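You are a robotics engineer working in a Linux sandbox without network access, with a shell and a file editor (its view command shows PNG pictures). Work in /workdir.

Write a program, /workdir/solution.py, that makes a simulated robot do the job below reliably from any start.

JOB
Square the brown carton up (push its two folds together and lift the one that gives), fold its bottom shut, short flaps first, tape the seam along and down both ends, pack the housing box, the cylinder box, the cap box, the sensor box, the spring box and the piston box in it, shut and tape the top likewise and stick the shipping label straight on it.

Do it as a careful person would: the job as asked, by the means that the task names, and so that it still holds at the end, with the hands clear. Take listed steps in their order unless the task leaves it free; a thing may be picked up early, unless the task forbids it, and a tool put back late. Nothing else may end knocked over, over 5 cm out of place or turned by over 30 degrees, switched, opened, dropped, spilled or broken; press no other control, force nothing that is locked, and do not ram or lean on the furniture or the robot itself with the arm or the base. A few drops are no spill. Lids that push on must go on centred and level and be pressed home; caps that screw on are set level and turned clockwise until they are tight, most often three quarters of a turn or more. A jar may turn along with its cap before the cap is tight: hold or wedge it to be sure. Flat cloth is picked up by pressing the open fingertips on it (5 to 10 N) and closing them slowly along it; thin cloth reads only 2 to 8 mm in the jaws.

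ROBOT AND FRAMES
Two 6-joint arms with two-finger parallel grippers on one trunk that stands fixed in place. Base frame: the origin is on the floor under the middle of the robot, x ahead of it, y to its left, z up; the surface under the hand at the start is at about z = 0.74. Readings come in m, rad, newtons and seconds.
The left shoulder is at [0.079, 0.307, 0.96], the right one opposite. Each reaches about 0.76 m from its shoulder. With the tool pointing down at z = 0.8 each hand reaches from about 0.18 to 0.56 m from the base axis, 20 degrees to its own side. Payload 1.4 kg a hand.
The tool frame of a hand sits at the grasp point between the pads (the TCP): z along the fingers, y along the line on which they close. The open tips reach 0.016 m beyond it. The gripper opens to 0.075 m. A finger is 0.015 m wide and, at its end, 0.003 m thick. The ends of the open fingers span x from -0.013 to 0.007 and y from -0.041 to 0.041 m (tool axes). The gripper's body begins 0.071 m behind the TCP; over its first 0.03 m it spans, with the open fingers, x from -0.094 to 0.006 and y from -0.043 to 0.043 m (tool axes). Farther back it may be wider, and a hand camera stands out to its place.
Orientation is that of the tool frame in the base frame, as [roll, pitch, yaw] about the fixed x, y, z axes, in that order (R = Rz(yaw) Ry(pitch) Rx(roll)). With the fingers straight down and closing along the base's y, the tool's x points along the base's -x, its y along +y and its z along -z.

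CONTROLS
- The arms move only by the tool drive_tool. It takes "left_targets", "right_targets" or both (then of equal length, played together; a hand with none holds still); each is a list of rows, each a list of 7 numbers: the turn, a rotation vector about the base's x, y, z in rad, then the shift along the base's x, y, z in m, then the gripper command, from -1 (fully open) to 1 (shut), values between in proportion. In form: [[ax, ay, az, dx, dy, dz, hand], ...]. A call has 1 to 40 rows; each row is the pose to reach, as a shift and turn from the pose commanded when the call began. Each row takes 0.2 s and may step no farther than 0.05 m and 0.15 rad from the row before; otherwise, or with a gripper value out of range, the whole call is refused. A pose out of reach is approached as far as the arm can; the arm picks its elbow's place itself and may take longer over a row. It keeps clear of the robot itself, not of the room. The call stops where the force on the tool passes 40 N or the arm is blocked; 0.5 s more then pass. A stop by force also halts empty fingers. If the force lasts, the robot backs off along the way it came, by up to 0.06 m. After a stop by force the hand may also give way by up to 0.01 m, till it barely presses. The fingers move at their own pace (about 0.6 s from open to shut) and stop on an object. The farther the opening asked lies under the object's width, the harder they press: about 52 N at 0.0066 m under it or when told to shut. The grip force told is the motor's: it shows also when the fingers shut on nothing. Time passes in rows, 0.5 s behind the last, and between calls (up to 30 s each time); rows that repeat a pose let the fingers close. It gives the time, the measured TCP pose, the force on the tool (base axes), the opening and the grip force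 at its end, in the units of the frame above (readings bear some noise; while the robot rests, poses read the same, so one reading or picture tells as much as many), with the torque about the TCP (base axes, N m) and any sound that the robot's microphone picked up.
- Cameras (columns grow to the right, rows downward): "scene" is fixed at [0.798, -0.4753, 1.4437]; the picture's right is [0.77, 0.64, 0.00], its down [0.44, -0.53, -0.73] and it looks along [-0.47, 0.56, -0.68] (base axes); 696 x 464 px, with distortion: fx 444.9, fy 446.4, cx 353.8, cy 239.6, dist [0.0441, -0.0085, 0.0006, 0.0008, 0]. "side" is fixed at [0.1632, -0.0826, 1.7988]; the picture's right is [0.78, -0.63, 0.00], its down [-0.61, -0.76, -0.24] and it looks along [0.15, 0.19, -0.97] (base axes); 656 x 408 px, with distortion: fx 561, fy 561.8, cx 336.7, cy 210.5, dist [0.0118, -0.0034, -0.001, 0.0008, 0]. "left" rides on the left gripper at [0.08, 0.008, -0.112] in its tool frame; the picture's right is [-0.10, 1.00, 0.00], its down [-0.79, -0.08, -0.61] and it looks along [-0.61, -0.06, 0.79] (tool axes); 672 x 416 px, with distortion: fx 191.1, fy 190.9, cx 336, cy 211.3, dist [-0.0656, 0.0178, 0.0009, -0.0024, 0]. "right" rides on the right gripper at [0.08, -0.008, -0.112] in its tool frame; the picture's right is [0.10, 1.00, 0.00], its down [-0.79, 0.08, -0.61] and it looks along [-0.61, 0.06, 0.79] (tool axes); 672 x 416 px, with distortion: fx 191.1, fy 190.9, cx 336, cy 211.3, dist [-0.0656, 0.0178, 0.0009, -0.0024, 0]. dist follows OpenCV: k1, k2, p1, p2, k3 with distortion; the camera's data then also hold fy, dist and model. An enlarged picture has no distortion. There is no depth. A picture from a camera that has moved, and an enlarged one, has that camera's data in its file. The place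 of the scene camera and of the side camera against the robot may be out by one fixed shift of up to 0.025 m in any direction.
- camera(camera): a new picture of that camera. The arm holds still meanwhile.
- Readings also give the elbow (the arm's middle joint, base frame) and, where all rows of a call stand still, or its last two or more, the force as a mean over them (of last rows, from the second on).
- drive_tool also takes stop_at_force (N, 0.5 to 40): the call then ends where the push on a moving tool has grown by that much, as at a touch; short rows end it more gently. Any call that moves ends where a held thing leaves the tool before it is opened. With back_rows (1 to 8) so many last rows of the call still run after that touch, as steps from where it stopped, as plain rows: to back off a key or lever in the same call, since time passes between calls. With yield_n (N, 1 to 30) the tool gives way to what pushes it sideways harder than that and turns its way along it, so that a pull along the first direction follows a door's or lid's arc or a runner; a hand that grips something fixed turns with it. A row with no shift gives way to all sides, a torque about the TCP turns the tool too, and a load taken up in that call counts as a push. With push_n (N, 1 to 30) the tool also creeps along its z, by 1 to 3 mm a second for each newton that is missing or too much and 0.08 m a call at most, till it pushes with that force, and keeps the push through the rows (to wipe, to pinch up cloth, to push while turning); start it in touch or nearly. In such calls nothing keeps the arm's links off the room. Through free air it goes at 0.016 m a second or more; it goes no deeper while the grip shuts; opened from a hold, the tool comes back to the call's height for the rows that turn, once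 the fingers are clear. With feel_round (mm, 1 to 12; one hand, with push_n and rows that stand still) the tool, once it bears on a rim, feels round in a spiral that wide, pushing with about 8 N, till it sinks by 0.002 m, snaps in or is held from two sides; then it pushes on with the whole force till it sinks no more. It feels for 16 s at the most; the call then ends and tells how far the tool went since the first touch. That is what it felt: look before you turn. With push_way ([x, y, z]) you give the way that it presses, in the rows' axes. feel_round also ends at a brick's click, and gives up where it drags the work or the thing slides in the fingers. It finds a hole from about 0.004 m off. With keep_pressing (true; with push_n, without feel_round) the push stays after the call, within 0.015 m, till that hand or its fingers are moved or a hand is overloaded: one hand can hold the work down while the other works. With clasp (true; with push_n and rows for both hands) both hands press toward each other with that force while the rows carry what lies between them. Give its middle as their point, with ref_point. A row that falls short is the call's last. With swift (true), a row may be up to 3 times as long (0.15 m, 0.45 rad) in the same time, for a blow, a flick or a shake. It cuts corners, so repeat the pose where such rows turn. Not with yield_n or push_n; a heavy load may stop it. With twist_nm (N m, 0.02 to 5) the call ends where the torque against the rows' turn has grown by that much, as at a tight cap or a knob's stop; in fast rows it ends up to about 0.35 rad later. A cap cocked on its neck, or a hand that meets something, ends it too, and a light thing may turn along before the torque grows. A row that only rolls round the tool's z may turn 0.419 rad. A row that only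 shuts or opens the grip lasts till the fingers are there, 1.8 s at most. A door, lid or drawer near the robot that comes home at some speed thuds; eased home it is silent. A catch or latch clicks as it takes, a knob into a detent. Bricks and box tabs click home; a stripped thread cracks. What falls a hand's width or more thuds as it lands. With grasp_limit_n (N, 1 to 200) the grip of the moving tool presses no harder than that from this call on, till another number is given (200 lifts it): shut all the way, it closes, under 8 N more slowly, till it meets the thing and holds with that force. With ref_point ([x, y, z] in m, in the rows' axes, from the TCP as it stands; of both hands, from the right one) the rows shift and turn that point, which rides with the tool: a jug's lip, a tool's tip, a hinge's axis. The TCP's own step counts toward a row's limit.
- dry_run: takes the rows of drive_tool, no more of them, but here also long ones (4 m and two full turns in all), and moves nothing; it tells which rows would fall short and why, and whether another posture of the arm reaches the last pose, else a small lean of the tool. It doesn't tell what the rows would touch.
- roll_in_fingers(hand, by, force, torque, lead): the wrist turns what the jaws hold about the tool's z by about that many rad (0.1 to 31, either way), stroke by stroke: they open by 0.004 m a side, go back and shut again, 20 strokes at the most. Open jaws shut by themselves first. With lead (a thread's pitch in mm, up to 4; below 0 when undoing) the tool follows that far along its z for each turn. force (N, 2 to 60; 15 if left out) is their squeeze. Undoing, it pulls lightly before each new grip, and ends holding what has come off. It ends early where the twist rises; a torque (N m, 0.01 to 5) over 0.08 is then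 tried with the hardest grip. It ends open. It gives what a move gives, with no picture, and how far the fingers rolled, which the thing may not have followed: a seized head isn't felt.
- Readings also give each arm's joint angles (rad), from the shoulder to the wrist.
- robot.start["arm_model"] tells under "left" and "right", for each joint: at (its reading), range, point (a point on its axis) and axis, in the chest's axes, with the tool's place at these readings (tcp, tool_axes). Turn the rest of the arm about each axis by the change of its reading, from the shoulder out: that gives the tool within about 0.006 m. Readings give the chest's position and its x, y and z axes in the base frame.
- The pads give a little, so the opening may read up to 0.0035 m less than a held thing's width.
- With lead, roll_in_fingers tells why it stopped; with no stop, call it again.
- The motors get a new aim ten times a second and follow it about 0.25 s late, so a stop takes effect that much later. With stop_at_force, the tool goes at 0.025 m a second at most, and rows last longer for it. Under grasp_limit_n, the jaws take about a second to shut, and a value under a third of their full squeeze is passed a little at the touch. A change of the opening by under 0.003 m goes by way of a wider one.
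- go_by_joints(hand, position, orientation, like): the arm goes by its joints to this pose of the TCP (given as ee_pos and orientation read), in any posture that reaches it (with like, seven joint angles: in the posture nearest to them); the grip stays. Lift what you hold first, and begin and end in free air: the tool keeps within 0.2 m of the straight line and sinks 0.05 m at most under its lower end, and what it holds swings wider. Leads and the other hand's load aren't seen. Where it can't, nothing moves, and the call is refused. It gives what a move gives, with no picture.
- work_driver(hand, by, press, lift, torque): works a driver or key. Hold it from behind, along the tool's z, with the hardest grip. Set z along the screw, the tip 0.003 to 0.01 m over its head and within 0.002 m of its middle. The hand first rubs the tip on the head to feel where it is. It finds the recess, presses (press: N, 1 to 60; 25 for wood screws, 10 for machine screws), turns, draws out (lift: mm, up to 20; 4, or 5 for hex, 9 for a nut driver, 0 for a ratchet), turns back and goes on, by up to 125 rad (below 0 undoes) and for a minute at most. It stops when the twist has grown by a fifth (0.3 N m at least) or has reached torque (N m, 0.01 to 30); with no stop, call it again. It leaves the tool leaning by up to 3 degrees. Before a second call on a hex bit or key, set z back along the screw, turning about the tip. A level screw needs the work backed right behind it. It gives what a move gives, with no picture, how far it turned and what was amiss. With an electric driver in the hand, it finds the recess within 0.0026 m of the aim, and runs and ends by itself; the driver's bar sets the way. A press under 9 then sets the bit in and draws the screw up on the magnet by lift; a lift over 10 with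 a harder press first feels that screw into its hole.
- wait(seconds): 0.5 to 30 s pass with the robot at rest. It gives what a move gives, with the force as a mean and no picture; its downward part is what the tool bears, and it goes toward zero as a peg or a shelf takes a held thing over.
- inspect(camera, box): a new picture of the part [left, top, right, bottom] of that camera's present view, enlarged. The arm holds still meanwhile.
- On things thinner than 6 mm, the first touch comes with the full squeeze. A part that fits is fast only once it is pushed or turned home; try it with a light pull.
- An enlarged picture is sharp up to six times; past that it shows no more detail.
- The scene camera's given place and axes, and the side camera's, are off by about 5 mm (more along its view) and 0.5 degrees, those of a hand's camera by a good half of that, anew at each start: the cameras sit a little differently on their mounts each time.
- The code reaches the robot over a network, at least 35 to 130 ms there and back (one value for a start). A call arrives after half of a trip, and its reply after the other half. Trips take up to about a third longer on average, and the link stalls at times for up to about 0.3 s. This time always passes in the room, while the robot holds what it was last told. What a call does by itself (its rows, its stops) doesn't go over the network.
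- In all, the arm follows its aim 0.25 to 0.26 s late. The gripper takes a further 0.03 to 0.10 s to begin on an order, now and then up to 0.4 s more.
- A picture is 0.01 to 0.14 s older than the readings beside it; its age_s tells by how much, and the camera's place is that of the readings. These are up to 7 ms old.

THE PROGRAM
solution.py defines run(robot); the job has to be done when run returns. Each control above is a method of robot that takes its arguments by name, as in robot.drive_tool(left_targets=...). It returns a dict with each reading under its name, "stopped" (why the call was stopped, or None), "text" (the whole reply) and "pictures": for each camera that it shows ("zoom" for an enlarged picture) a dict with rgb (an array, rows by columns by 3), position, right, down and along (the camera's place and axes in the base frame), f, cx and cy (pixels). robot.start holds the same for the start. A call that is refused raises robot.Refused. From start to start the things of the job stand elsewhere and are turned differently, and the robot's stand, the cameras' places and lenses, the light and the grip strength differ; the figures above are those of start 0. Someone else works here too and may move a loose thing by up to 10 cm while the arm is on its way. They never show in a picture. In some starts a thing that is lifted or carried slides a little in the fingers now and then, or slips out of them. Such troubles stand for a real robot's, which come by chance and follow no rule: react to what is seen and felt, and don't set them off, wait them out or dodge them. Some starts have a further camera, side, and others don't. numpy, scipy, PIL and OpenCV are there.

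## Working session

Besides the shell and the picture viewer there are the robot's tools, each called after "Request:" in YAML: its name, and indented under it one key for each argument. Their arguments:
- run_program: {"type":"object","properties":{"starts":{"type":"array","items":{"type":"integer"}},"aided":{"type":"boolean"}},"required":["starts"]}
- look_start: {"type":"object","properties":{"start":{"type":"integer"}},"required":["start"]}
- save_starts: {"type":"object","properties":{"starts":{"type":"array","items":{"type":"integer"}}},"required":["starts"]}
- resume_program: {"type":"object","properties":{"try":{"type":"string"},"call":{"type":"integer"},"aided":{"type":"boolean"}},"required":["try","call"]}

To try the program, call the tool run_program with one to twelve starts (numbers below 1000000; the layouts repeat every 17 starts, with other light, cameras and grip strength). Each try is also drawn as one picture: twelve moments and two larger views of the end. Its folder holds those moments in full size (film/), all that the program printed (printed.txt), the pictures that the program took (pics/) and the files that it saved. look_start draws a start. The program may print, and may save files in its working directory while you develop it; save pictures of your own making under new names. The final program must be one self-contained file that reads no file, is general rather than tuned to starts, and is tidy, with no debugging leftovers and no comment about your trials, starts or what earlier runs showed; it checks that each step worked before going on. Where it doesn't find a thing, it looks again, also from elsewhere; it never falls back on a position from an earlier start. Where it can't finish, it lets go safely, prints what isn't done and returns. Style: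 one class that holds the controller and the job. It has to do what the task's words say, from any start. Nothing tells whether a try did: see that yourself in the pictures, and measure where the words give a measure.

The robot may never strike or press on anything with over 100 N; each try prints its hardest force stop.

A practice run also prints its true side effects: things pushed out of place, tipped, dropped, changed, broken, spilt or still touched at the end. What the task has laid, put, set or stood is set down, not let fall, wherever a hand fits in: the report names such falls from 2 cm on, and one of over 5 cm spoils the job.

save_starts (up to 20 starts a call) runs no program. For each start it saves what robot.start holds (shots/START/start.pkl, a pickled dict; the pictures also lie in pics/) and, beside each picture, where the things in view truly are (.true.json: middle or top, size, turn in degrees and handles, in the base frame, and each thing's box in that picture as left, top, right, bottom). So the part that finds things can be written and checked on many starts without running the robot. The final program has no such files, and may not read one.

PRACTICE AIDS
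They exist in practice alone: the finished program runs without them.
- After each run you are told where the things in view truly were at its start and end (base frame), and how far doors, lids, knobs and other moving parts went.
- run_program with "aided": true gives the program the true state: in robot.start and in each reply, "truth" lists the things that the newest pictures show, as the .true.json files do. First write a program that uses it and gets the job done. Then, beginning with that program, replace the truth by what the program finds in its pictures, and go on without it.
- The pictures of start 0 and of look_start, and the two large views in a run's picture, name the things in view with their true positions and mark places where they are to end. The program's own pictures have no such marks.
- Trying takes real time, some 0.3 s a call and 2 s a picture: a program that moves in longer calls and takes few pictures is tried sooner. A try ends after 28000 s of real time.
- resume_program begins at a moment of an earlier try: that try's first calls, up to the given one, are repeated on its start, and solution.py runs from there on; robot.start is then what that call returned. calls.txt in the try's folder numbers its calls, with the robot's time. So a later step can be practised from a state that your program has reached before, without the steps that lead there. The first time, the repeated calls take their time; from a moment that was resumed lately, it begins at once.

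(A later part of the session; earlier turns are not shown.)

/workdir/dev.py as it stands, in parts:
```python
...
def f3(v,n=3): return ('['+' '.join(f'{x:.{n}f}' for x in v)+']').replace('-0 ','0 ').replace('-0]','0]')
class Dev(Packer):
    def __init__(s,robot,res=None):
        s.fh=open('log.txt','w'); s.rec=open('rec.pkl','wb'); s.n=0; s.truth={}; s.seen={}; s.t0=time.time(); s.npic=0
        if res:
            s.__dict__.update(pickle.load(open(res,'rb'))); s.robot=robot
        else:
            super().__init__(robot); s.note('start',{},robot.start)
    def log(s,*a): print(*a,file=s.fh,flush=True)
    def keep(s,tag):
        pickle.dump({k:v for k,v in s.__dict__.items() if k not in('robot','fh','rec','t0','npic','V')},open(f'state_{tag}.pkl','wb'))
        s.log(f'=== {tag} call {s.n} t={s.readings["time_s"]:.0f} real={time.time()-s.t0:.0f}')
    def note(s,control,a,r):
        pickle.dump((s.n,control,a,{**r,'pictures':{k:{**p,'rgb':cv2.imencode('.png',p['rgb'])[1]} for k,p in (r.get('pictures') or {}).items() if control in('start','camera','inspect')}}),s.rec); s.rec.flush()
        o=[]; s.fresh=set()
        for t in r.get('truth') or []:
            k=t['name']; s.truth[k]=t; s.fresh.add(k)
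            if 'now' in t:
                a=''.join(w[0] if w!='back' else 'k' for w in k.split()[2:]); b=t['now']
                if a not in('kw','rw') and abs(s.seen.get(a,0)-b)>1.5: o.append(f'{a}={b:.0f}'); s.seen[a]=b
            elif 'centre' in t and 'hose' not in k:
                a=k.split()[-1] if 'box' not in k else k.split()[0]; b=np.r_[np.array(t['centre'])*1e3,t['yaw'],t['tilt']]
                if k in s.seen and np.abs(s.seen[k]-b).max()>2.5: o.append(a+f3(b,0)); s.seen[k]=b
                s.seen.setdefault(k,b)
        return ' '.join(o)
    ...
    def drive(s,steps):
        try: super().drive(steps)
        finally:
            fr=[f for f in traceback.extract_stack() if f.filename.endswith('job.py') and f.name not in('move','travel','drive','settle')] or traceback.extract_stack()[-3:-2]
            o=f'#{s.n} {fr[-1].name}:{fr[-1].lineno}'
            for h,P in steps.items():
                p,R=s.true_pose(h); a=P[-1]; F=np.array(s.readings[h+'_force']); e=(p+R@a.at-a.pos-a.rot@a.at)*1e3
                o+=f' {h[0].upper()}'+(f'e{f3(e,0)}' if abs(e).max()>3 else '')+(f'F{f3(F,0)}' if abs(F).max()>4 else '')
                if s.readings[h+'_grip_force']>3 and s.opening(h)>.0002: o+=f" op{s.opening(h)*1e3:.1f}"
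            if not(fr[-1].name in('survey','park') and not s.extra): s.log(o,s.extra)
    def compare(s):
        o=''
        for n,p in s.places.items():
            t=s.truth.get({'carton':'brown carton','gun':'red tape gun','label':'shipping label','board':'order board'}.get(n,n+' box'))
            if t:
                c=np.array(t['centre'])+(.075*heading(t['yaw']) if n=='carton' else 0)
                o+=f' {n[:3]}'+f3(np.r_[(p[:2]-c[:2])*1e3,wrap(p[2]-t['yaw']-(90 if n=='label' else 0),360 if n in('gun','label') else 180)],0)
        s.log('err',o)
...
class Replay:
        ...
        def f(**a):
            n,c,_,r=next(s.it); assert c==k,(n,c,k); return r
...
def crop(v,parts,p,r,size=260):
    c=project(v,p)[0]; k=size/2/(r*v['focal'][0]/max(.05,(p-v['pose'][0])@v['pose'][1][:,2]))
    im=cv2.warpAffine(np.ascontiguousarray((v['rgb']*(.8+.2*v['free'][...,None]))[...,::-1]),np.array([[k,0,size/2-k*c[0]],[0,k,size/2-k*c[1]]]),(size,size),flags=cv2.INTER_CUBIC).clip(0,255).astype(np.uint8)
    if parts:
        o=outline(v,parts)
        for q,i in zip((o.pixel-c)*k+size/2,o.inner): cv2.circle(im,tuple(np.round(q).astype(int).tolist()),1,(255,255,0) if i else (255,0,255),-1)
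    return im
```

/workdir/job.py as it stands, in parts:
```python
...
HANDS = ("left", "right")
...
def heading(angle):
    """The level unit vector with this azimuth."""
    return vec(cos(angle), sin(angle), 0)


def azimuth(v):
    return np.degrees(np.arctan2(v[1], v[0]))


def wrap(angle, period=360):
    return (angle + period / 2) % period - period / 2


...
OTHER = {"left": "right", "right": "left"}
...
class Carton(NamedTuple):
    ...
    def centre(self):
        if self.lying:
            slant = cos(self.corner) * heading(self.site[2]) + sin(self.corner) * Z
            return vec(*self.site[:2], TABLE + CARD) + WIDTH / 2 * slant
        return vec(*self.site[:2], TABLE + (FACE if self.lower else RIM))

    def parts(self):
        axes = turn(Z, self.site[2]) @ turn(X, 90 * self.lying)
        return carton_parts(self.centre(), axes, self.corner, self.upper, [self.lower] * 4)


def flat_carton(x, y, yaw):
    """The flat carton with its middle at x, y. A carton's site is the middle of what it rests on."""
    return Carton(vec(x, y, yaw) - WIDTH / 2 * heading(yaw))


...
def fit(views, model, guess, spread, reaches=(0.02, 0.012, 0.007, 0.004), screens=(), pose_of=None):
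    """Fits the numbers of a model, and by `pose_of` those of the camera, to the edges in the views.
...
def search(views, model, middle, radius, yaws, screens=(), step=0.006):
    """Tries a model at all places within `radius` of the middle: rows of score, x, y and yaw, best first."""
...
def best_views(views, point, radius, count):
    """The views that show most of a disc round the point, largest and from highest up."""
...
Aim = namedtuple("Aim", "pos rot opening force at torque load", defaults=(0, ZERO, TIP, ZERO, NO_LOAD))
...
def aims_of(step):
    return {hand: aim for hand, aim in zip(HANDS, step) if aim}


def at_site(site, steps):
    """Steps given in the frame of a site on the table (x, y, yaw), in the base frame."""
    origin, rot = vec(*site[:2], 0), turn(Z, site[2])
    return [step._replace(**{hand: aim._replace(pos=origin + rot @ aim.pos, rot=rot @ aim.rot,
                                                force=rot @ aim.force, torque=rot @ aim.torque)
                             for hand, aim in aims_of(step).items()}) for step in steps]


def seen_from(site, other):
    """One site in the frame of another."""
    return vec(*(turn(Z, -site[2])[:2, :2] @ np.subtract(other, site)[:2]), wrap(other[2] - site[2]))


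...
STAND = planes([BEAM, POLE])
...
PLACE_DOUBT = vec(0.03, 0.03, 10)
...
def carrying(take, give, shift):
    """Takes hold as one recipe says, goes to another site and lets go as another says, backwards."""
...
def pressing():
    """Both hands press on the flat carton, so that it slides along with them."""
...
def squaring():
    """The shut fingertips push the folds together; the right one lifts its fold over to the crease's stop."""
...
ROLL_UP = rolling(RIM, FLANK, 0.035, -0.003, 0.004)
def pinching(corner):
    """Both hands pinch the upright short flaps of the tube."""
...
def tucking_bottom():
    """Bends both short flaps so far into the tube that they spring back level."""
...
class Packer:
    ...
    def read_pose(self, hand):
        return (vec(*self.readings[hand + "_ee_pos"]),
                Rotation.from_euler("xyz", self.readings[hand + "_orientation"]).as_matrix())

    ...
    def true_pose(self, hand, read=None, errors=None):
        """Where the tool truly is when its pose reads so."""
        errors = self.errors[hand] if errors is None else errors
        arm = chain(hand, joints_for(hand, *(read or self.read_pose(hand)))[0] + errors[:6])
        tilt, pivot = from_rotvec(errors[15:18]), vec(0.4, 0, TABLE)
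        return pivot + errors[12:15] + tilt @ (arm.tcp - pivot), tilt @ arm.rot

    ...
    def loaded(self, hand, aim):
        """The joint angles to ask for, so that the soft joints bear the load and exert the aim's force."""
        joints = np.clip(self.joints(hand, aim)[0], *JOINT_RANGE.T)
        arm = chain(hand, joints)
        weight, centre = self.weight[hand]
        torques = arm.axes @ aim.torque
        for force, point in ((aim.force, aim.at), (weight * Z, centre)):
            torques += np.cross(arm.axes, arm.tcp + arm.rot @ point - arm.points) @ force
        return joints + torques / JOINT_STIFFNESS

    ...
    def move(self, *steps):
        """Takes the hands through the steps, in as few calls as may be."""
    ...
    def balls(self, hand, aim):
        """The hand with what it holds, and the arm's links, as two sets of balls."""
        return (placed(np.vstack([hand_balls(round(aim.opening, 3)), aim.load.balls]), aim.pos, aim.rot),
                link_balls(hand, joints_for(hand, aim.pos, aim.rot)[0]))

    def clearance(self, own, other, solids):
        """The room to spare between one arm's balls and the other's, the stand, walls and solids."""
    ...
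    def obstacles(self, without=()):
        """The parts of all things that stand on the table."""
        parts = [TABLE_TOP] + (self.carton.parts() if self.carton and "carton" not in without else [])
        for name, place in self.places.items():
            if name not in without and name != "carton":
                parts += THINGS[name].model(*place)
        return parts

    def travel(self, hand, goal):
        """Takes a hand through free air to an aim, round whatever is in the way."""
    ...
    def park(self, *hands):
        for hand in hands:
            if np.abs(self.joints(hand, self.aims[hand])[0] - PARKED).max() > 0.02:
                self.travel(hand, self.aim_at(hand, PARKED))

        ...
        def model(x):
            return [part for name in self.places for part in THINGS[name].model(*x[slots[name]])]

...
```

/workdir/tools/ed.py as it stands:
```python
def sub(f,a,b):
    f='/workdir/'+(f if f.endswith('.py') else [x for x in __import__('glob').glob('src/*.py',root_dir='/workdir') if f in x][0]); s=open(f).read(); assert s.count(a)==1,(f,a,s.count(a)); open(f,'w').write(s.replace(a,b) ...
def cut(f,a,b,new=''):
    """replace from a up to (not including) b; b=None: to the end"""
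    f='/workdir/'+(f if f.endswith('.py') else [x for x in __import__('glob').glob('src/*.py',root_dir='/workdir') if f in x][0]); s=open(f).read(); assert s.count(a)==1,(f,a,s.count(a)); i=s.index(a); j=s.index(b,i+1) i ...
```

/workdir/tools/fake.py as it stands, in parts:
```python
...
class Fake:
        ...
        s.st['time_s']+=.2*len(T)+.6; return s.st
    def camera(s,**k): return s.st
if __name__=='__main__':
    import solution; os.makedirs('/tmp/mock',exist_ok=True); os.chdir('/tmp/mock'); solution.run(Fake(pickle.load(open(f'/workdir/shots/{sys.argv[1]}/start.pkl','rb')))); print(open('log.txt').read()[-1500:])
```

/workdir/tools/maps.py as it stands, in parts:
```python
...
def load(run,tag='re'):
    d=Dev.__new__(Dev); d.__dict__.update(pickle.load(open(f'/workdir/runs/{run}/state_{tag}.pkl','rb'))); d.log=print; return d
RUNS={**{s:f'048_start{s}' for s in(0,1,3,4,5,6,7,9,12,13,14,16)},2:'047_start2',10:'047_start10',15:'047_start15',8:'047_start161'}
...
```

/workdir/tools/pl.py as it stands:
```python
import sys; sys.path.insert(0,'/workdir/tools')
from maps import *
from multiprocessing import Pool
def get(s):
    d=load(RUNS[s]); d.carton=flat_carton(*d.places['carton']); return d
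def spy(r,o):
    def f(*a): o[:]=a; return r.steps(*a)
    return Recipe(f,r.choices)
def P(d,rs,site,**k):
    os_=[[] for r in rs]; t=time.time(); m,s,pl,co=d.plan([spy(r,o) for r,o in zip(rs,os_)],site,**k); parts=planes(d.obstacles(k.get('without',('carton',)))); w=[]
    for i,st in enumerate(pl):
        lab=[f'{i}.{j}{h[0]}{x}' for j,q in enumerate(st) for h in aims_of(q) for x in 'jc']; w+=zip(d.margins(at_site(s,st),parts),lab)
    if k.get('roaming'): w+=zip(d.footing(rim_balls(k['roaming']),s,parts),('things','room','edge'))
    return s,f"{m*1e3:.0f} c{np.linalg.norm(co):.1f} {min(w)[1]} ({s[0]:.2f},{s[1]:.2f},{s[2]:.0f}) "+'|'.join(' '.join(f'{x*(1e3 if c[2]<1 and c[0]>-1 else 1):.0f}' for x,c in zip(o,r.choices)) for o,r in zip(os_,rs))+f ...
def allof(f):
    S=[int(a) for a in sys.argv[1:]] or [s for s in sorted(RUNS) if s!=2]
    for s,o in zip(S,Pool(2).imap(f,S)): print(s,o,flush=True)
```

```bash
cd /workdir && cat > src/h_carton.py <<'E'

    # ------------------------------------------------------------ working on the carton

    def refind(self, views, model, guess, spread, screens, widely):
        """Fits a model that begins with x, y and yaw, seeking it round about if need be: numbers and share."""
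        found = [fit(views, model, guess, spread, screens=screens)[::2]]
        middle = np.mean([part.pos for part in model(guess)], 0)
        for view in best_views(views, middle, 0.15, 2) if widely and found[0][1] < 0.8 else ():
            for _, *place in search([view], lambda *site: model(np.r_[site, guess[3:]]), guess[:2], 0.14,
                                    guess[2] + np.arange(-48, 49, 8), screens, 0.01)[:3]:
                found.append(fit(views, model, np.r_[place, guess[3:]], spread, screens=screens)[::2])
        return max(found, key=lambda result: result[1])

    def fit_carton(self, views, carton, widely):
        def shaped(x):
            return carton._replace(site=x[:3], corner=x[3], upper=x[4:])

        spread = np.r_[PLACE_DOUBT, 0.5 if carton.lower or carton.corner < 5 else 8,
                       np.where(np.abs(carton.upper) < 10, 2, 12)]
        x, share = self.refind(views, lambda x: shaped(x).parts(), np.r_[carton.site, carton.corner, carton.upper],
                               spread, self.obstacles(["carton", "board"])[1:], widely)
        return shaped(x), share

    def see(self, *states):
        """Clears the view and finds the carton in the likeliest of these states."""
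        self.park(*HANDS)
        views = self.watch(states[0].centre(), 0.27) + [self.look(hand) for hand in HANDS]
        for widely in (False, True):
            carton, share = max((self.fit_carton(views, state, widely) for state in states), key=lambda seen: seen[1])
            if share > 0.8:
                break
        if share < 0.55:
            raise RuntimeError("the carton is not as it should be")
        self.carton = carton

    def approach(self, step):
        """Takes the hands to a step, first the one that would be in the other's way."""
        def room(hand):
            other = OTHER[hand]
            return self.clearance(self.balls(hand, getattr(step, hand)), self.balls(other, self.aims[other]), STAND)

        for hand in sorted(aims_of(step), key=room, reverse=True):
            self.travel(hand, getattr(step, hand))

    def steps_for(self, recipe, site, without=("carton",)):
        plan = self.plan([recipe], site, without)
        if plan.margin < -0.02:
            raise RuntimeError("there is no room to work")
        return plan.steps[0]

    def perform(self, recipe):
        """Goes to a recipe's first step, checks from there where the carton is, and goes through the rest."""
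        steps = self.steps_for(recipe, self.carton.site)
        self.approach(at_site(self.carton.site, steps)[0])
        seen, share = self.fit_carton([self.look(hand) for hand in HANDS], self.carton, False)
        if share < 0.5 or np.linalg.norm(seen.centre() - self.carton.centre()) > 0.015:
            raise RuntimeError("the carton has moved")
        self.carton = seen
        self.move(*at_site(seen.site, steps))

    def site_for(self, recipes, carton=None):
        """A better site for these recipes than the carton's own, or None if that will do."""
        here = self.plan(recipes, self.carton.site)
        if here.margin > 0.002:
            return None
        there = self.plan(recipes, self.carton.site, roaming=carton or self.carton)
        return there.site if there.margin > here.margin + 0.003 else None

    def square_up(self):
        recipes = [squaring(), ROLL_UP, pinching(90)]
        for _ in range(2):
            if (site := self.site_for(recipes)) is not None:
                self.perform(carrying(pressing(), pressing(), seen_from(self.carton.site, site)))
                self.see(self.carton._replace(site=site), self.carton)
            else:
                break
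        self.perform(squaring())
        self.see(self.carton._replace(corner=88), self.carton._replace(corner=35), self.carton)
        if self.carton.corner < 70:
            raise RuntimeError("the carton did not open")

    def stand_up(self):
        self.perform(ROLL_UP)
        self.see(*(self.carton._replace(lying=False, corner=corner) for corner in (85, 65)), self.carton)
        if self.carton.lying:
            raise RuntimeError("the carton did not stand up")

    def tuck_bottom(self):
        square = self.carton._replace(corner=90)
        site = self.plan([tucking_bottom(), pinching(90)], square.site, roaming=square).site
        self.perform(carrying(pinching(self.carton.corner), pinching(92), seen_from(square.site, site)))
        self.see(square._replace(site=site), self.carton)
        self.perform(tucking_bottom())
        self.see(self.carton._replace(upper=(90, 0, 90, 0)))
        if min(self.carton.upper[::2]) < 80:
            raise RuntimeError("the short flaps did not stay down")
E
python - <<'E'
import sys; sys.path.insert(0,'/workdir/tools')
from ed import *
sub('dev.py','''    def compare(s):''','''    def fit_carton(s,views,carton,widely):
        c,sh=super().fit_carton(views,carton,widely); o=f'   fit{len(views)}{"W"*widely} {sh:.2f} {f3(c.site*[1e3,1e3,1],0)} c{c.corner:.0f} {f3(c.upper,0)}'
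        t=s.true_carton()
        if t: o+=' err'+f3(np.r_[(c.centre()-t[0]-s.gauge)*1e3,wrap(c.site[2]-t[1],180)],0)
        s.log(o); s.npic+=1; cv2.imwrite(f'fit{s.n}_{s.npic}.jpg',np.hstack([crop(v,c.parts(),c.centre(),.24,360) for v in views])); return c,sh
    def true_carton(s):
        W={k:s.truth['brown carton'+k] for k in('',' back wall',' left wall',' right wall') if 'brown carton'+k in s.fresh}
        for a,b in(('',' back wall'),(' left wall',' right wall')):
            if a in W and b in W: p,q=np.array(W[a]['centre']),np.array(W[b]['centre']); return (p+q)/2,(azimuth(q-p) if a else W[a]['yaw'])
    def plan(s,recipes,site,*a,**k):
        t=time.time(); p=super().plan(recipes,site,*a,**k)
        if p.margin<.006 or k.get('roaming'): s.log(f'   plan {" ".join(r.steps.__qualname__[:7] for r in recipes)} m{p.margin*1e3:.0f}',f3(p.site*[1e3,1e3,1],0) if k.get('roaming') else '',f'{time.time()-t:.0f}s')
        return p
    def stages(s,*names):
        for n in names:
            try: getattr(s,n)() if isinstance(n,str) else n()
            except Exception as e:
                s.log('FAIL',n,repr(e) if isinstance(e,RuntimeError) else traceback.format_exc()[-700:]); s.keep('fail'); s.watch(s.carton.centre(),.25); return False
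            if n=='survey': s.compare()
            s.keep(n if isinstance(n,str) else n.__name__)
        return True
    gauge=np.zeros(3)
    def compare(s):
        t=s.truth.get('brown carton back wall')
        if t: s.gauge=np.r_[(s.places['carton']+.075*heading(s.places['carton'][2])-t['centre'])[:2],0]''')
sub('dev.py',"if not(fr[-1].name in('survey','park') and not s.extra)","if not(fr[-1].name in('survey','park','approach') and not s.extra)")
sub('dev.py',"s.truth[k]=t; s.fresh.add(k)","s.truth[k]=t; s.fresh.add(k)")
sub('dev.py',"o=[]; s.fresh=set()\n","o=[]\n        if control not in('camera','inspect'): s.fresh=set()\n")
cut('tools/fake.py',"    def camera(s",None,'''    def camera(s,**k): return s.st
    def wait(s,**k): return s.st
class Dry(Dev):
    """no vision: everything is as expected"""
    def look(s,c): return None
    def watch(s,*a): return []
    def fit_carton(s,views,c,w): return c,.9
    def note(s,*a): return ''
    def locate(s,*a,**k): return True
def dry(run,tag='re'):
    os.makedirs(f'/tmp/mock/{run}',exist_ok=True); os.chdir(f'/tmp/mock/{run}')
    d=Dry(None,f'/workdir/runs/{run}/state_{tag}.pkl'); d.robot=Fake({**d.readings,'pictures':{}})
    if tag=='re': d.carton=flat_carton(*d.places['carton'])
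    d.sent={h:d.read_pose(h) for h in HANDS}; d.aims={h:Aim(*d.true_pose(h),d.aims[h].opening,load=d.aims[h].load) for h in HANDS}; return d
''')
E
cat > /tmp/t2.py <<'E'
import sys; sys.path.insert(0,'/workdir/tools')
from pl import *
from fake import dry
def one(s):
    d=dry(RUNS[s]); d.stages('square_up','stand_up','tuck_bottom')
    return ' | '.join(l.strip()[:300] for l in open('log.txt') if not l.startswith(('#','===')))
allof(one)
E
time python /tmp/t2.py 0 1 7 13 15 12
```

```text
0 plan squarin rolling pinchin m-110  3s | plan squarin rolling pinchin m11 [348 87 -99] 7s | plan tucking pinchin m12 [338 19 -92] 5s | FAIL tuck_bottom RuntimeError('the left hand does not hold what it should')
1 plan squarin rolling pinchin m-0  4s | plan squarin rolling pinchin m12 [412 -2 -91] 7s | plan tucking pinchin m12 [394 19 -91] 6s | FAIL tuck_bottom RuntimeError('the left hand does not hold what it should')
7 plan tucking pinchin m11 [350 -99 -89] 4s | FAIL tuck_bottom RuntimeError('the left hand does not hold what it should')
13 plan squarin rolling pinchin m-1  3s | plan squarin rolling pinchin m6 [359 19 -100] 18s | plan tucking pinchin m12 [357 17 -99] 6s | FAIL tuck_bottom RuntimeError('the left hand does not hold what it should')
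15 plan squarin rolling pinchin m-75  3s | plan squarin rolling pinchin m11 [495 -89 -90] 13s | plan tucking pinchin m12 [361 -60 -93] 4s | FAIL tuck_bottom RuntimeError('the left hand does not hold what it should')
12 plan tucking pinchin m12 [355 74 -84] 4s | FAIL tuck_bottom RuntimeError('the left hand does not hold what it should')
real	1m5.137s
user	1m58.924s
sys	0m0.165s
```

```bash
cd /workdir && python - <<'E'
import sys; sys.path.insert(0,'/workdir/tools')
from ed import *
sub('tools/fake.py',"    def look(s,c): return None\n","    def look(s,c): return None\n    def move(s,*st): super().move(*(x._replace(grips=None) for x in st))\n")
E
cat > solution.py <<'E'
import sys; sys.path.insert(0,'/workdir')
from dev import *
def run(robot):
    Dev(robot).stages('survey','square_up','stand_up','tuck_bottom')
E
```

```text
(no output)
```

Request:
run_program:
  starts: [17,30,22]
  aided: true

```text
start 17: the program crashed; ended at 0 s after 0 calls; force stops 0; side effects: none; picture: runs/049_start17/film.png
truly, at the start (base frame, m): brown carton middle [0.281, 0.073, 0.742], turned -26.0 degrees; housing box middle [0.398, 0.46, 0.763], turned -86.0 degrees; brown carton inside top [0.263, 0.038, 0.818], turned -26.0 degrees; cylinder box middle [0.402, 0.33, 0.765], turned -91.0 degrees; cap box middle [0.318, 0.458, 0.766], turned -89.0 degrees; sensor box middle [0.322, 0.328, 0.761], turned -85.0 degrees; spring box middle [0.245, 0.455, 0.762], turned -84.0 degrees; piston box middle [0.249, 0.325, 0.763], turned -90.0 degrees; shipping label middle [0.441, -0.294, 0.815], turned -120.0 degrees; brown carton left wall middle [0.25, 0.089, 0.748], turned to 2.0 degrees (shut 90.0, open 0.0); brown carton left bottom flap middle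 [0.214, 0.017, 0.748], turned to 0.0 degrees (shut 90.0, open 0.0); brown carton front bottom flap middle [0.244, -0.002, 0.742], turned to 0.0 degrees (shut 90.0, open 0.0); brown carton left top flap middle [0.285, 0.161, 0.748], turned to 0.0 degrees (shut 90.0, open 0.0); brown carton front top flap middle [0.318, 0.149, 0.742], turned to 0.0 degrees (shut 90.0, open 0.0); brown carton back wall middle [0.415, 0.007, 0.751], turned to 178.0 degrees (shut 90.0, open 0.0); brown carton back bottom flap middle [0.378, -0.068, 0.751], turned to 0.0 degrees (shut 90.0, open 0.0)
truly, at the end (base frame, m): brown carton middle [0.281, 0.073, 0.742], turned -26.0 degrees; housing box middle [0.398, 0.46, 0.763], turned -86.0 degrees; brown carton inside top [0.263, 0.038, 0.818], turned -26.0 degrees; cylinder box middle [0.402, 0.33, 0.765], turned -91.0 degrees; cap box middle [0.318, 0.458, 0.766], turned -89.0 degrees; sensor box middle [0.322, 0.328, 0.761], turned -85.0 degrees; spring box middle [0.245, 0.455, 0.762], turned -84.0 degrees; piston box middle [0.249, 0.325, 0.763], turned -90.0 degrees; shipping label middle [0.441, -0.294, 0.815], turned -120.0 degrees; brown carton left wall middle [0.25, 0.089, 0.748], turned to 2.0 degrees (shut 90.0, open 0.0); brown carton left bottom flap middle [0.214, 0.017, 0.748], turned to 0.0 degrees (shut 90.0, open 0.0); brown carton front bottom flap middle [0.244, -0.002, 0.742], turned to 0.0 degrees (shut 90.0, open 0.0); brown carton left top flap middle [0.285, 0.161, 0.748], turned to 0.0 degrees (shut 90.0, open 0.0); brown carton front top flap middle [0.318, 0.149, 0.742], turned to 0.0 degrees (shut 90.0, open 0.0); brown carton back wall middle [0.415, 0.007, 0.751], turned to 178.0 degrees (shut 90.0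, open 0.0); brown carton back bottom flap middle [0.378, -0.068, 0.751], turned to 0.0 degrees (shut 90.0, open 0.0)
truly, parts that move: brown carton left wall turns from 90 (shut) to 0 (open) degrees: 2 at the start, 2 to 2 on the way, 2 at the end; brown carton left bottom flap turns from 90 (shut) to 0 (open) degrees: 0 at the start, 0 to 0 on the way, 0 at the end; brown carton front bottom flap turns from 90 (shut) to 0 (open) degrees: 0 at the start, 0 to 0 on the way, 0 at the end; brown carton left top flap turns from 90 (shut) to 0 (open) degrees: 0 at the start, 0 to 0 on the way, 0 at the end; brown carton front top flap turns from 90 (shut) to 0 (open) degrees: 0 at the start, 0 to 0 on the way, 0 at the end; brown carton back wall turns from 90 (shut) to 0 (open) degrees: 178 at the start, 178 to 178 on the way, 178 at the end; brown carton back bottom flap turns from 90 (shut) to 0 (open) degrees: 0 at the start, 0 to 0 on the way, 0 at the end
orkdir/runs/049_start17/job.py", line 1153, in survey
    self.park("left")
    ~~~~~~~~~^^^^^^^^
  File "/workdir/runs/049_start17/job.py", line 1017, in park
    self.travel(hand, self.aim_at(hand, PARKED))
    ~~~~~~~~~~~^^^^^^^^^^^^^^^^^^^^^^^^^^^^^^^^^
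  File "/workdir/runs/049_start17/job.py", line 1012, in travel
    self.move(*(Step(**{hand: aim}, pace=0.04) for aim in [*map(on_the_way, best[1][:-1]), goal]))
    ~~~~~~~~~^^^^^^^^^^^^^^^^^^^^^^^^^^^^^^^^^^^^^^^^^^^^^^^^^^^^^^^^^^^^^^^^^^^^^^^^^^^^^^^^^^^^^
  File "/workdir/runs/049_start17/job.py", line 914, in move
    count = max(self.rows_between(hand, *ends[hand], step.pace) for hand in paths)
  File "/workdir/runs/049_start17/job.py", line 914, in <genexpr>
    count = max(self.rows_between(hand, *ends[hand], step.pace) for hand in paths)
                ~~~~~~~~~~~~~~~~~^^^^^^^^^^^^^^^^^^^^^^^^^^^^^^
  File "/workdir/runs/049_start17/job.py", line 926, in rows_between
    (pos0, rot0), (pos1, rot1) = (self.command(hand, aim, 0) for aim in (start, end))
    ^^^^^^^^^^^^^^^^^^^^^^^^^^
  File "/workdir/runs/049_start17/job.py", line 926, in <genexpr>
    (pos0, rot0), (pos1, rot1) = (self.command(hand, aim, 0) for aim in (start, end))
                                  ~~~~~~~~~~~~^^^^^^^^^^^^^^
  File "/workdir/runs/049_start17/job.py", line 906, in command
    joints = self.loaded(hand, aim) + drag
             ~~~~~~~~~~~^^^^^^^^^^^
  File "/workdir/runs/049_start17/job.py", line 899, in loaded
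    weight, centre = self.weight[hand]
                     ^^^^^^^^^^^
AttributeError: 'Dev' object has no attribute 'weight'

During handling of the above exception, another exception occurred:

Traceback (most recent call last):
  File "solution.py", line 4, in run
    Dev(robot).stages('survey','square_up','stand_up','tuck_bottom')
    ~~~~~~~~~~~~~~~~~^^^^^^^^^^^^^^^^^^^^^^^^^^^^^^^^^^^^^^^^^^^^^^^
  File "/workdir/dev.py", line 64, in stages
    s.log('FAIL',n,repr(e) if isinstance(e,RuntimeError) else traceback.format_exc()[-700:]); s.keep('fail'); s.watch(s.carton.centre(),.25); return False
                                                                                                                      ^^^^^^^^^^^^^^^
AttributeError: 'NoneType' object has no attribute 'centre'

start 30: the program crashed; ended at 0 s after 0 calls; force stops 0; side effects: none; picture: runs/049_start30/film.png
truly, at the start (base frame, m): brown carton middle [0.44, 0.041, 0.742], turned -99.0 degrees; housing box middle [0.477, 0.444, 0.763], turned -75.0 degrees; brown carton inside top [0.401, 0.046, 0.819], turned -99.0 degrees; cylinder box middle [0.506, 0.317, 0.765], turned -80.0 degrees; cap box middle [0.399, 0.426, 0.766], turned -78.0 degrees; sensor box middle [0.428, 0.299, 0.761], turned -74.0 degrees; spring box middle [0.328, 0.41, 0.762], turned -73.0 degrees; piston box middle [0.357, 0.283, 0.763], turned -79.0 degrees; shipping label middle [0.555, -0.285, 0.815], turned -74.0 degrees; order board middle [0.41, 0.359, 0.744], turned -77.0 degrees; brown carton back bottom flap middle [0.335, -0.095, 0.751], turned to 0.0 degrees (shut 90.0, open 0.0); brown carton front bottom flap middle [0.357, 0.053, 0.742], turned to 0.0 degrees (shut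 90.0, open 0.0); brown carton left bottom flap middle [0.367, 0.087, 0.749], turned to 0.0 degrees (shut 90.0, open 0.0); brown carton right bottom flap middle [0.333, -0.13, 0.744], turned to -0.0 degrees (shut 90.0, open 0.0); brown carton back wall middle [0.418, -0.108, 0.751], turned to 178.0 degrees (shut 90.0, open 0.0); brown carton left wall middle [0.446, 0.075, 0.749], turned to 2.0 degrees (shut 90.0, open 0.0)
truly, at the end (base frame, m): brown carton middle [0.44, 0.041, 0.742], turned -99.0 degrees; housing box middle [0.477, 0.444, 0.763], turned -75.0 degrees; brown carton inside top [0.401, 0.046, 0.819], turned -99.0 degrees; cylinder box middle [0.506, 0.317, 0.765], turned -80.0 degrees; cap box middle [0.399, 0.426, 0.766], turned -78.0 degrees; sensor box middle [0.428, 0.299, 0.761], turned -74.0 degrees; spring box middle [0.328, 0.41, 0.762], turned -73.0 degrees; piston box middle [0.357, 0.283, 0.763], turned -79.0 degrees; shipping label middle [0.555, -0.285, 0.815], turned -74.0 degrees; order board middle [0.41, 0.359, 0.744], turned -77.0 degrees; brown carton back bottom flap middle [0.335, -0.095, 0.751], turned to 0.0 degrees (shut 90.0, open 0.0); brown carton front bottom flap middle [0.357, 0.053, 0.742], turned to 0.0 degrees (shut 90.0, open 0.0); brown carton left bottom flap middle [0.367, 0.087, 0.749], turned to 0.0 degrees (shut 90.0, open 0.0); brown carton right bottom flap middle [0.333, -0.13, 0.744], turned to -0.0 degrees (shut 90.0, open 0.0); brown carton back wall middle [0.418, -0.108, 0.751], turned to 178.0 degrees (shut 90.0, open 0.0); brown carton left wall middle [0.446, 0.075, 0.749], turned to 2.0 degrees (shut 90.0, open 0.0)
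truly, parts that move: brown carton back bottom flap turns from 90 (shut) to 0 (open) degrees: 0 at the start, 0 to 0 on the way, 0 at the end; brown carton front bottom flap turns from 90 (shut) to 0 (open) degrees: 0 at the start, 0 to 0 on the way, 0 at the end; brown carton left bottom flap turns from 90 (shut) to 0 (open) degrees: 0 at the start, 0 to 0 on the way, 0 at the end; brown carton right bottom flap turns from 90 (shut) to 0 (open) degrees: -0 at the start, -0 to -0 on the way, -0 at the end; brown carton back wall turns from 90 (shut) to 0 (open) degrees: 178 at the start, 178 to 178 on the way, 178 at the end; brown carton left wall turns from 90 (shut) to 0 (open) degrees: 2 at the start, 2 to 2 on the way, 2 at the end
orkdir/runs/049_start30/job.py", line 1153, in survey
    self.park("left")
    ~~~~~~~~~^^^^^^^^
  File "/workdir/runs/049_start30/job.py", line 1017, in park
    self.travel(hand, self.aim_at(hand, PARKED))
    ~~~~~~~~~~~^^^^^^^^^^^^^^^^^^^^^^^^^^^^^^^^^
  File "/workdir/runs/049_start30/job.py", line 1012, in travel
    self.move(*(Step(**{hand: aim}, pace=0.04) for aim in [*map(on_the_way, best[1][:-1]), goal]))
    ~~~~~~~~~^^^^^^^^^^^^^^^^^^^^^^^^^^^^^^^^^^^^^^^^^^^^^^^^^^^^^^^^^^^^^^^^^^^^^^^^^^^^^^^^^^^^^
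  File "/workdir/runs/049_start30/job.py", line 914, in move
    count = max(self.rows_between(hand, *ends[hand], step.pace) for hand in paths)
  File "/workdir/runs/049_start30/job.py", line 914, in <genexpr>
    count = max(self.rows_between(hand, *ends[hand], step.pace) for hand in paths)
                ~~~~~~~~~~~~~~~~~^^^^^^^^^^^^^^^^^^^^^^^^^^^^^^
  File "/workdir/runs/049_start30/job.py", line 926, in rows_between
    (pos0, rot0), (pos1, rot1) = (self.command(hand, aim, 0) for aim in (start, end))
    ^^^^^^^^^^^^^^^^^^^^^^^^^^
  File "/workdir/runs/049_start30/job.py", line 926, in <genexpr>
    (pos0, rot0), (pos1, rot1) = (self.command(hand, aim, 0) for aim in (start, end))
                                  ~~~~~~~~~~~~^^^^^^^^^^^^^^
  File "/workdir/runs/049_start30/job.py", line 906, in command
    joints = self.loaded(hand, aim) + drag
             ~~~~~~~~~~~^^^^^^^^^^^
  File "/workdir/runs/049_start30/job.py", line 899, in loaded
    weight, centre = self.weight[hand]
                     ^^^^^^^^^^^
AttributeError: 'Dev' object has no attribute 'weight'

During handling of the above exception, another exception occurred:

Traceback (most recent call last):
  File "solution.py", line 4, in run
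    Dev(robot).stages('survey','square_up','stand_up','tuck_bottom')
    ~~~~~~~~~~~~~~~~~^^^^^^^^^^^^^^^^^^^^^^^^^^^^^^^^^^^^^^^^^^^^^^^
  File "/workdir/dev.py", line 64, in stages
    s.log('FAIL',n,repr(e) if isinstance(e,RuntimeError) else traceback.format_exc()[-700:]); s.keep('fail'); s.watch(s.carton.centre(),.25); return False
                                                                                                                      ^^^^^^^^^^^^^^^
AttributeError: 'NoneType' object has no attribute 'centre'

start 22: the program crashed; ended at 0 s after 0 calls; force stops 0; side effects: none; picture: runs/049_start22/film.png
truly, at the start (base frame, m): housing box middle [0.559, 0.381, 0.763], turned -103.0 degrees; brown carton inside top [0.429, 0.017, 0.818], turned -93.0 degrees; cylinder box middle [0.526, 0.255, 0.765], turned -108.0 degrees; cap box middle [0.482, 0.401, 0.766], turned -106.0 degrees; sensor box middle [0.449, 0.275, 0.761], turned -102.0 degrees; spring box middle [0.411, 0.42, 0.762], turned -101.0 degrees; piston box middle [0.378, 0.294, 0.763], turned -107.0 degrees; shipping label middle [0.593, -0.413, 0.815], turned -107.0 degrees; brown carton back bottom flap middle [0.376, -0.13, 0.751], turned to 0.0 degrees (shut 90.0, open 0.0); brown carton front bottom flap middle [0.385, 0.019, 0.742], turned to 0.0 degrees (shut 90.0, open 0.0); brown carton left bottom flap middle [0.391, 0.054, 0.748], turned to 0.0 degrees (shut 90.0, open 0.0); brown carton back wall middle [0.459, -0.135, 0.751], turned to 178.0 degrees (shut 90.0, open 0.0); brown carton left wall middle [0.47, 0.049, 0.748], turned to 2.0 degrees (shut 90.0, open 0.0); order board middle [0.46, 0.337, 0.744], turned -105.0 degrees; brown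 carton back top flap middle [0.543, -0.14, 0.751], turned to 0.0 degrees (shut 90.0, open 0.0); brown carton front top flap middle [0.552, 0.009, 0.742], turned to 0.0 degrees (shut 90.0, open 0.0)
truly, at the end (base frame, m): housing box middle [0.559, 0.381, 0.763], turned -103.0 degrees; brown carton inside top [0.429, 0.017, 0.818], turned -93.0 degrees; cylinder box middle [0.526, 0.255, 0.765], turned -108.0 degrees; cap box middle [0.482, 0.401, 0.766], turned -106.0 degrees; sensor box middle [0.449, 0.275, 0.761], turned -102.0 degrees; spring box middle [0.411, 0.42, 0.762], turned -101.0 degrees; piston box middle [0.378, 0.294, 0.763], turned -107.0 degrees; shipping label middle [0.593, -0.413, 0.815], turned -107.0 degrees; brown carton back bottom flap middle [0.376, -0.13, 0.751], turned to 0.0 degrees (shut 90.0, open 0.0); brown carton front bottom flap middle [0.385, 0.019, 0.742], turned to 0.0 degrees (shut 90.0, open 0.0); brown carton left bottom flap middle [0.391, 0.054, 0.748], turned to 0.0 degrees (shut 90.0, open 0.0); brown carton back wall middle [0.459, -0.135, 0.751], turned to 178.0 degrees (shut 90.0, open 0.0); brown carton left wall middle [0.47, 0.049, 0.748], turned to 2.0 degrees (shut 90.0, open 0.0); order board middle [0.46, 0.337, 0.744], turned -105.0 degrees; brown carton back top flap middle [0.543, -0.14, 0.751], turned to 0.0 degrees (shut 90.0, open 0.0); brown carton front top flap middle [0.552, 0.009, 0.742], turned to 0.0 degrees (shut 90.0, open 0.0)
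truly, parts that move: brown carton back bottom flap turns from 90 (shut) to 0 (open) degrees: 0 at the start, 0 to 0 on the way, 0 at the end; brown carton front bottom flap turns from 90 (shut) to 0 (open) degrees: 0 at the start, 0 to 0 on the way, 0 at the end; brown carton left bottom flap turns from 90 (shut) to 0 (open) degrees: 0 at the start, 0 to 0 on the way, 0 at the end; brown carton back wall turns from 90 (shut) to 0 (open) degrees: 178 at the start, 178 to 178 on the way, 178 at the end; brown carton left wall turns from 90 (shut) to 0 (open) degrees: 2 at the start, 2 to 2 on the way, 2 at the end; brown carton back top flap turns from 90 (shut) to 0 (open) degrees: 0 at the start, 0 to 0 on the way, 0 at the end; brown carton front top flap turns from 90 (shut) to 0 (open) degrees: 0 at the start, 0 to 0 on the way, 0 at the end
orkdir/runs/049_start22/job.py", line 1153, in survey
    self.park("left")
    ~~~~~~~~~^^^^^^^^
  File "/workdir/runs/049_start22/job.py", line 1017, in park
    self.travel(hand, self.aim_at(hand, PARKED))
    ~~~~~~~~~~~^^^^^^^^^^^^^^^^^^^^^^^^^^^^^^^^^
  File "/workdir/runs/049_start22/job.py", line 1012, in travel
    self.move(*(Step(**{hand: aim}, pace=0.04) for aim in [*map(on_the_way, best[1][:-1]), goal]))
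    ~~~~~~~~~^^^^^^^^^^^^^^^^^^^^^^^^^^^^^^^^^^^^^^^^^^^^^^^^^^^^^^^^^^^^^^^^^^^^^^^^^^^^^^^^^^^^^
  File "/workdir/runs/049_start22/job.py", line 914, in move
    count = max(self.rows_between(hand, *ends[hand], step.pace) for hand in paths)
  File "/workdir/runs/049_start22/job.py", line 914, in <genexpr>
    count = max(self.rows_between(hand, *ends[hand], step.pace) for hand in paths)
                ~~~~~~~~~~~~~~~~~^^^^^^^^^^^^^^^^^^^^^^^^^^^^^^
  File "/workdir/runs/049_start22/job.py", line 926, in rows_between
    (pos0, rot0), (pos1, rot1) = (self.command(hand, aim, 0) for aim in (start, end))
    ^^^^^^^^^^^^^^^^^^^^^^^^^^
  File "/workdir/runs/049_start22/job.py", line 926, in <genexpr>
    (pos0, rot0), (pos1, rot1) = (self.command(hand, aim, 0) for aim in (start, end))
                                  ~~~~~~~~~~~~^^^^^^^^^^^^^^
  File "/workdir/runs/049_start22/job.py", line 906, in command
    joints = self.loaded(hand, aim) + drag
             ~~~~~~~~~~~^^^^^^^^^^^
  File "/workdir/runs/049_start22/job.py", line 899, in loaded
    weight, centre = self.weight[hand]
                     ^^^^^^^^^^^
AttributeError: 'Dev' object has no attribute 'weight'

During handling of the above exception, another exception occurred:

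Traceback (most recent call last):
  File "solution.py", line 4, in run
    Dev(robot).stages('survey','square_up','stand_up','tuck_bottom')
    ~~~~~~~~~~~~~~~~~^^^^^^^^^^^^^^^^^^^^^^^^^^^^^^^^^^^^^^^^^^^^^^^
  File "/workdir/dev.py", line 64, in stages
    s.log('FAIL',n,repr(e) if isinstance(e,RuntimeError) else traceback.format_exc()[-700:]); s.keep('fail'); s.watch(s.carton.centre(),.25); return False
                                                                                                                      ^^^^^^^^^^^^^^^
AttributeError: 'NoneType' object has no attribute 'centre'
```

```bash
cd /workdir; for s in 17 30 22; do echo "-- $s"; cut -c1-200 runs/049_start$s/log.txt; done
```

```text
-- 17
FAIL survey 7/job.py", line 926, in rows_between
    (pos0, rot0), (pos1, rot1) = (self.command(hand, aim, 0) for aim in (start, end))
    ^^^^^^^^^^^^^^^^^^^^^^^^^^
  File "/workdir/runs/049_start17/job.py", line 926, in <genexpr>
    (pos0, rot0), (pos1, rot1) = (self.command(hand, aim, 0) for aim in (start, end))
                                  ~~~~~~~~~~~~^^^^^^^^^^^^^^
  File "/workdir/runs/049_start17/job.py", line 906, in command
    joints = self.loaded(hand, aim) + drag
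             ~~~~~~~~~~~^^^^^^^^^^^
  File "/workdir/runs/049_start17/job.py", line 899, in loaded
    weight, centre = self.weight[hand]
                     ^^^^^^^^^^^
AttributeError: 'Dev' object has no attribute 'weight'

=== fail call 0 t=0 real=0
-- 30
FAIL survey 0/job.py", line 926, in rows_between
    (pos0, rot0), (pos1, rot1) = (self.command(hand, aim, 0) for aim in (start, end))
    ^^^^^^^^^^^^^^^^^^^^^^^^^^
  File "/workdir/runs/049_start30/job.py", line 926, in <genexpr>
    (pos0, rot0), (pos1, rot1) = (self.command(hand, aim, 0) for aim in (start, end))
                                  ~~~~~~~~~~~~^^^^^^^^^^^^^^
  File "/workdir/runs/049_start30/job.py", line 906, in command
    joints = self.loaded(hand, aim) + drag
             ~~~~~~~~~~~^^^^^^^^^^^
  File "/workdir/runs/049_start30/job.py", line 899, in loaded
    weight, centre = self.weight[hand]
                     ^^^^^^^^^^^
AttributeError: 'Dev' object has no attribute 'weight'

=== fail call 0 t=0 real=0
-- 22
FAIL survey 2/job.py", line 926, in rows_between
    (pos0, rot0), (pos1, rot1) = (self.command(hand, aim, 0) for aim in (start, end))
    ^^^^^^^^^^^^^^^^^^^^^^^^^^
  File "/workdir/runs/049_start22/job.py", line 926, in <genexpr>
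    (pos0, rot0), (pos1, rot1) = (self.command(hand, aim, 0) for aim in (start, end))
                                  ~~~~~~~~~~~~^^^^^^^^^^^^^^
  File "/workdir/runs/049_start22/job.py", line 906, in command
    joints = self.loaded(hand, aim) + drag
             ~~~~~~~~~~~^^^^^^^^^^^
  File "/workdir/runs/049_start22/job.py", line 899, in loaded
    weight, centre = self.weight[hand]
                     ^^^^^^^^^^^
AttributeError: 'Dev' object has no attribute 'weight'

=== fail call 0 t=0 real=0
```

```bash
cd /workdir && python - <<'E'
import sys; sys.path.insert(0,'/workdir/tools')
from ed import *
sub('f_core','        weight, centre = self.weight[hand]\n','')
sub('f_core','(weight * Z, centre)','(aim.load.weight * Z, aim.load.centre)')
sub('dev.py',"s.keep('fail'); s.watch(s.carton.centre(),.25); return","s.keep('fail'); s.carton and s.watch(s.carton.centre(),.25); return")
sub('dev.py',"traceback.format_exc()[-700:]","repr(e)+' '.join(f'{f.name}:{f.lineno}' for f in traceback.extract_tb(e.__traceback__))")
sub('dev.py',"s.robot=robot\n","s.robot=robot\n            for k in('weight','held','free'): s.__dict__.pop(k,0)\n")
E
cat > tools/lint.py <<'E'
"""undefined names / attributes, unused definitions"""
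import ast,glob,builtins,re,sys
src=''.join(open(f).read() for f in sorted(glob.glob('/workdir/src/*.py'))); t=ast.parse(src)
st=set(dir(builtins)); ld=set(); sa=set(); la=set(); top=set()
for n in ast.walk(t):
    if isinstance(n,ast.Name): (ld if isinstance(n.ctx,ast.Load) else st).add(n.id)
    elif isinstance(n,ast.arg): st.add(n.arg)
    elif isinstance(n,(ast.FunctionDef,ast.ClassDef)): st.add(n.name); sa.add(n.name); top.add(n.name)
    elif isinstance(n,ast.alias): st.add(n.asname or n.name); top.add(n.asname or n.name)
    elif isinstance(n,ast.ExceptHandler) and n.name: st.add(n.name)
    elif isinstance(n,ast.Attribute) and isinstance(n.value,ast.Name) and n.value.id=='self': (la if isinstance(n.ctx,ast.Load) else sa).add(n.attr)
print('undefined:',ld-st,la-sa,len(src.split('\n')),'lines')
if sys.argv[1:]: print('unused:',[x for x in top|sa|{x for x in st if x.isupper()} if len(re.findall(r'\b'+x+r'\b',src))<2]); print('long:',[i+1 for i,l in enumerate(src.split('\n')) if len(l)>120])
E
python tools/lint.py; python - <<'E'
import sys; sys.path.insert(0,'/workdir/tools')
from fake import *
os.chdir('/tmp/mock'); Dev(Fake(pickle.load(open('/workdir/shots/0/start.pkl','rb')))).stages('survey'); print(open('log.txt').read()[-300:])
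E
```

```text
undefined: set() {'lower', 'lying', 'corner', 'site', 'upper'} 1354 lines
err 
=== survey call 45 t=123 real=19
```

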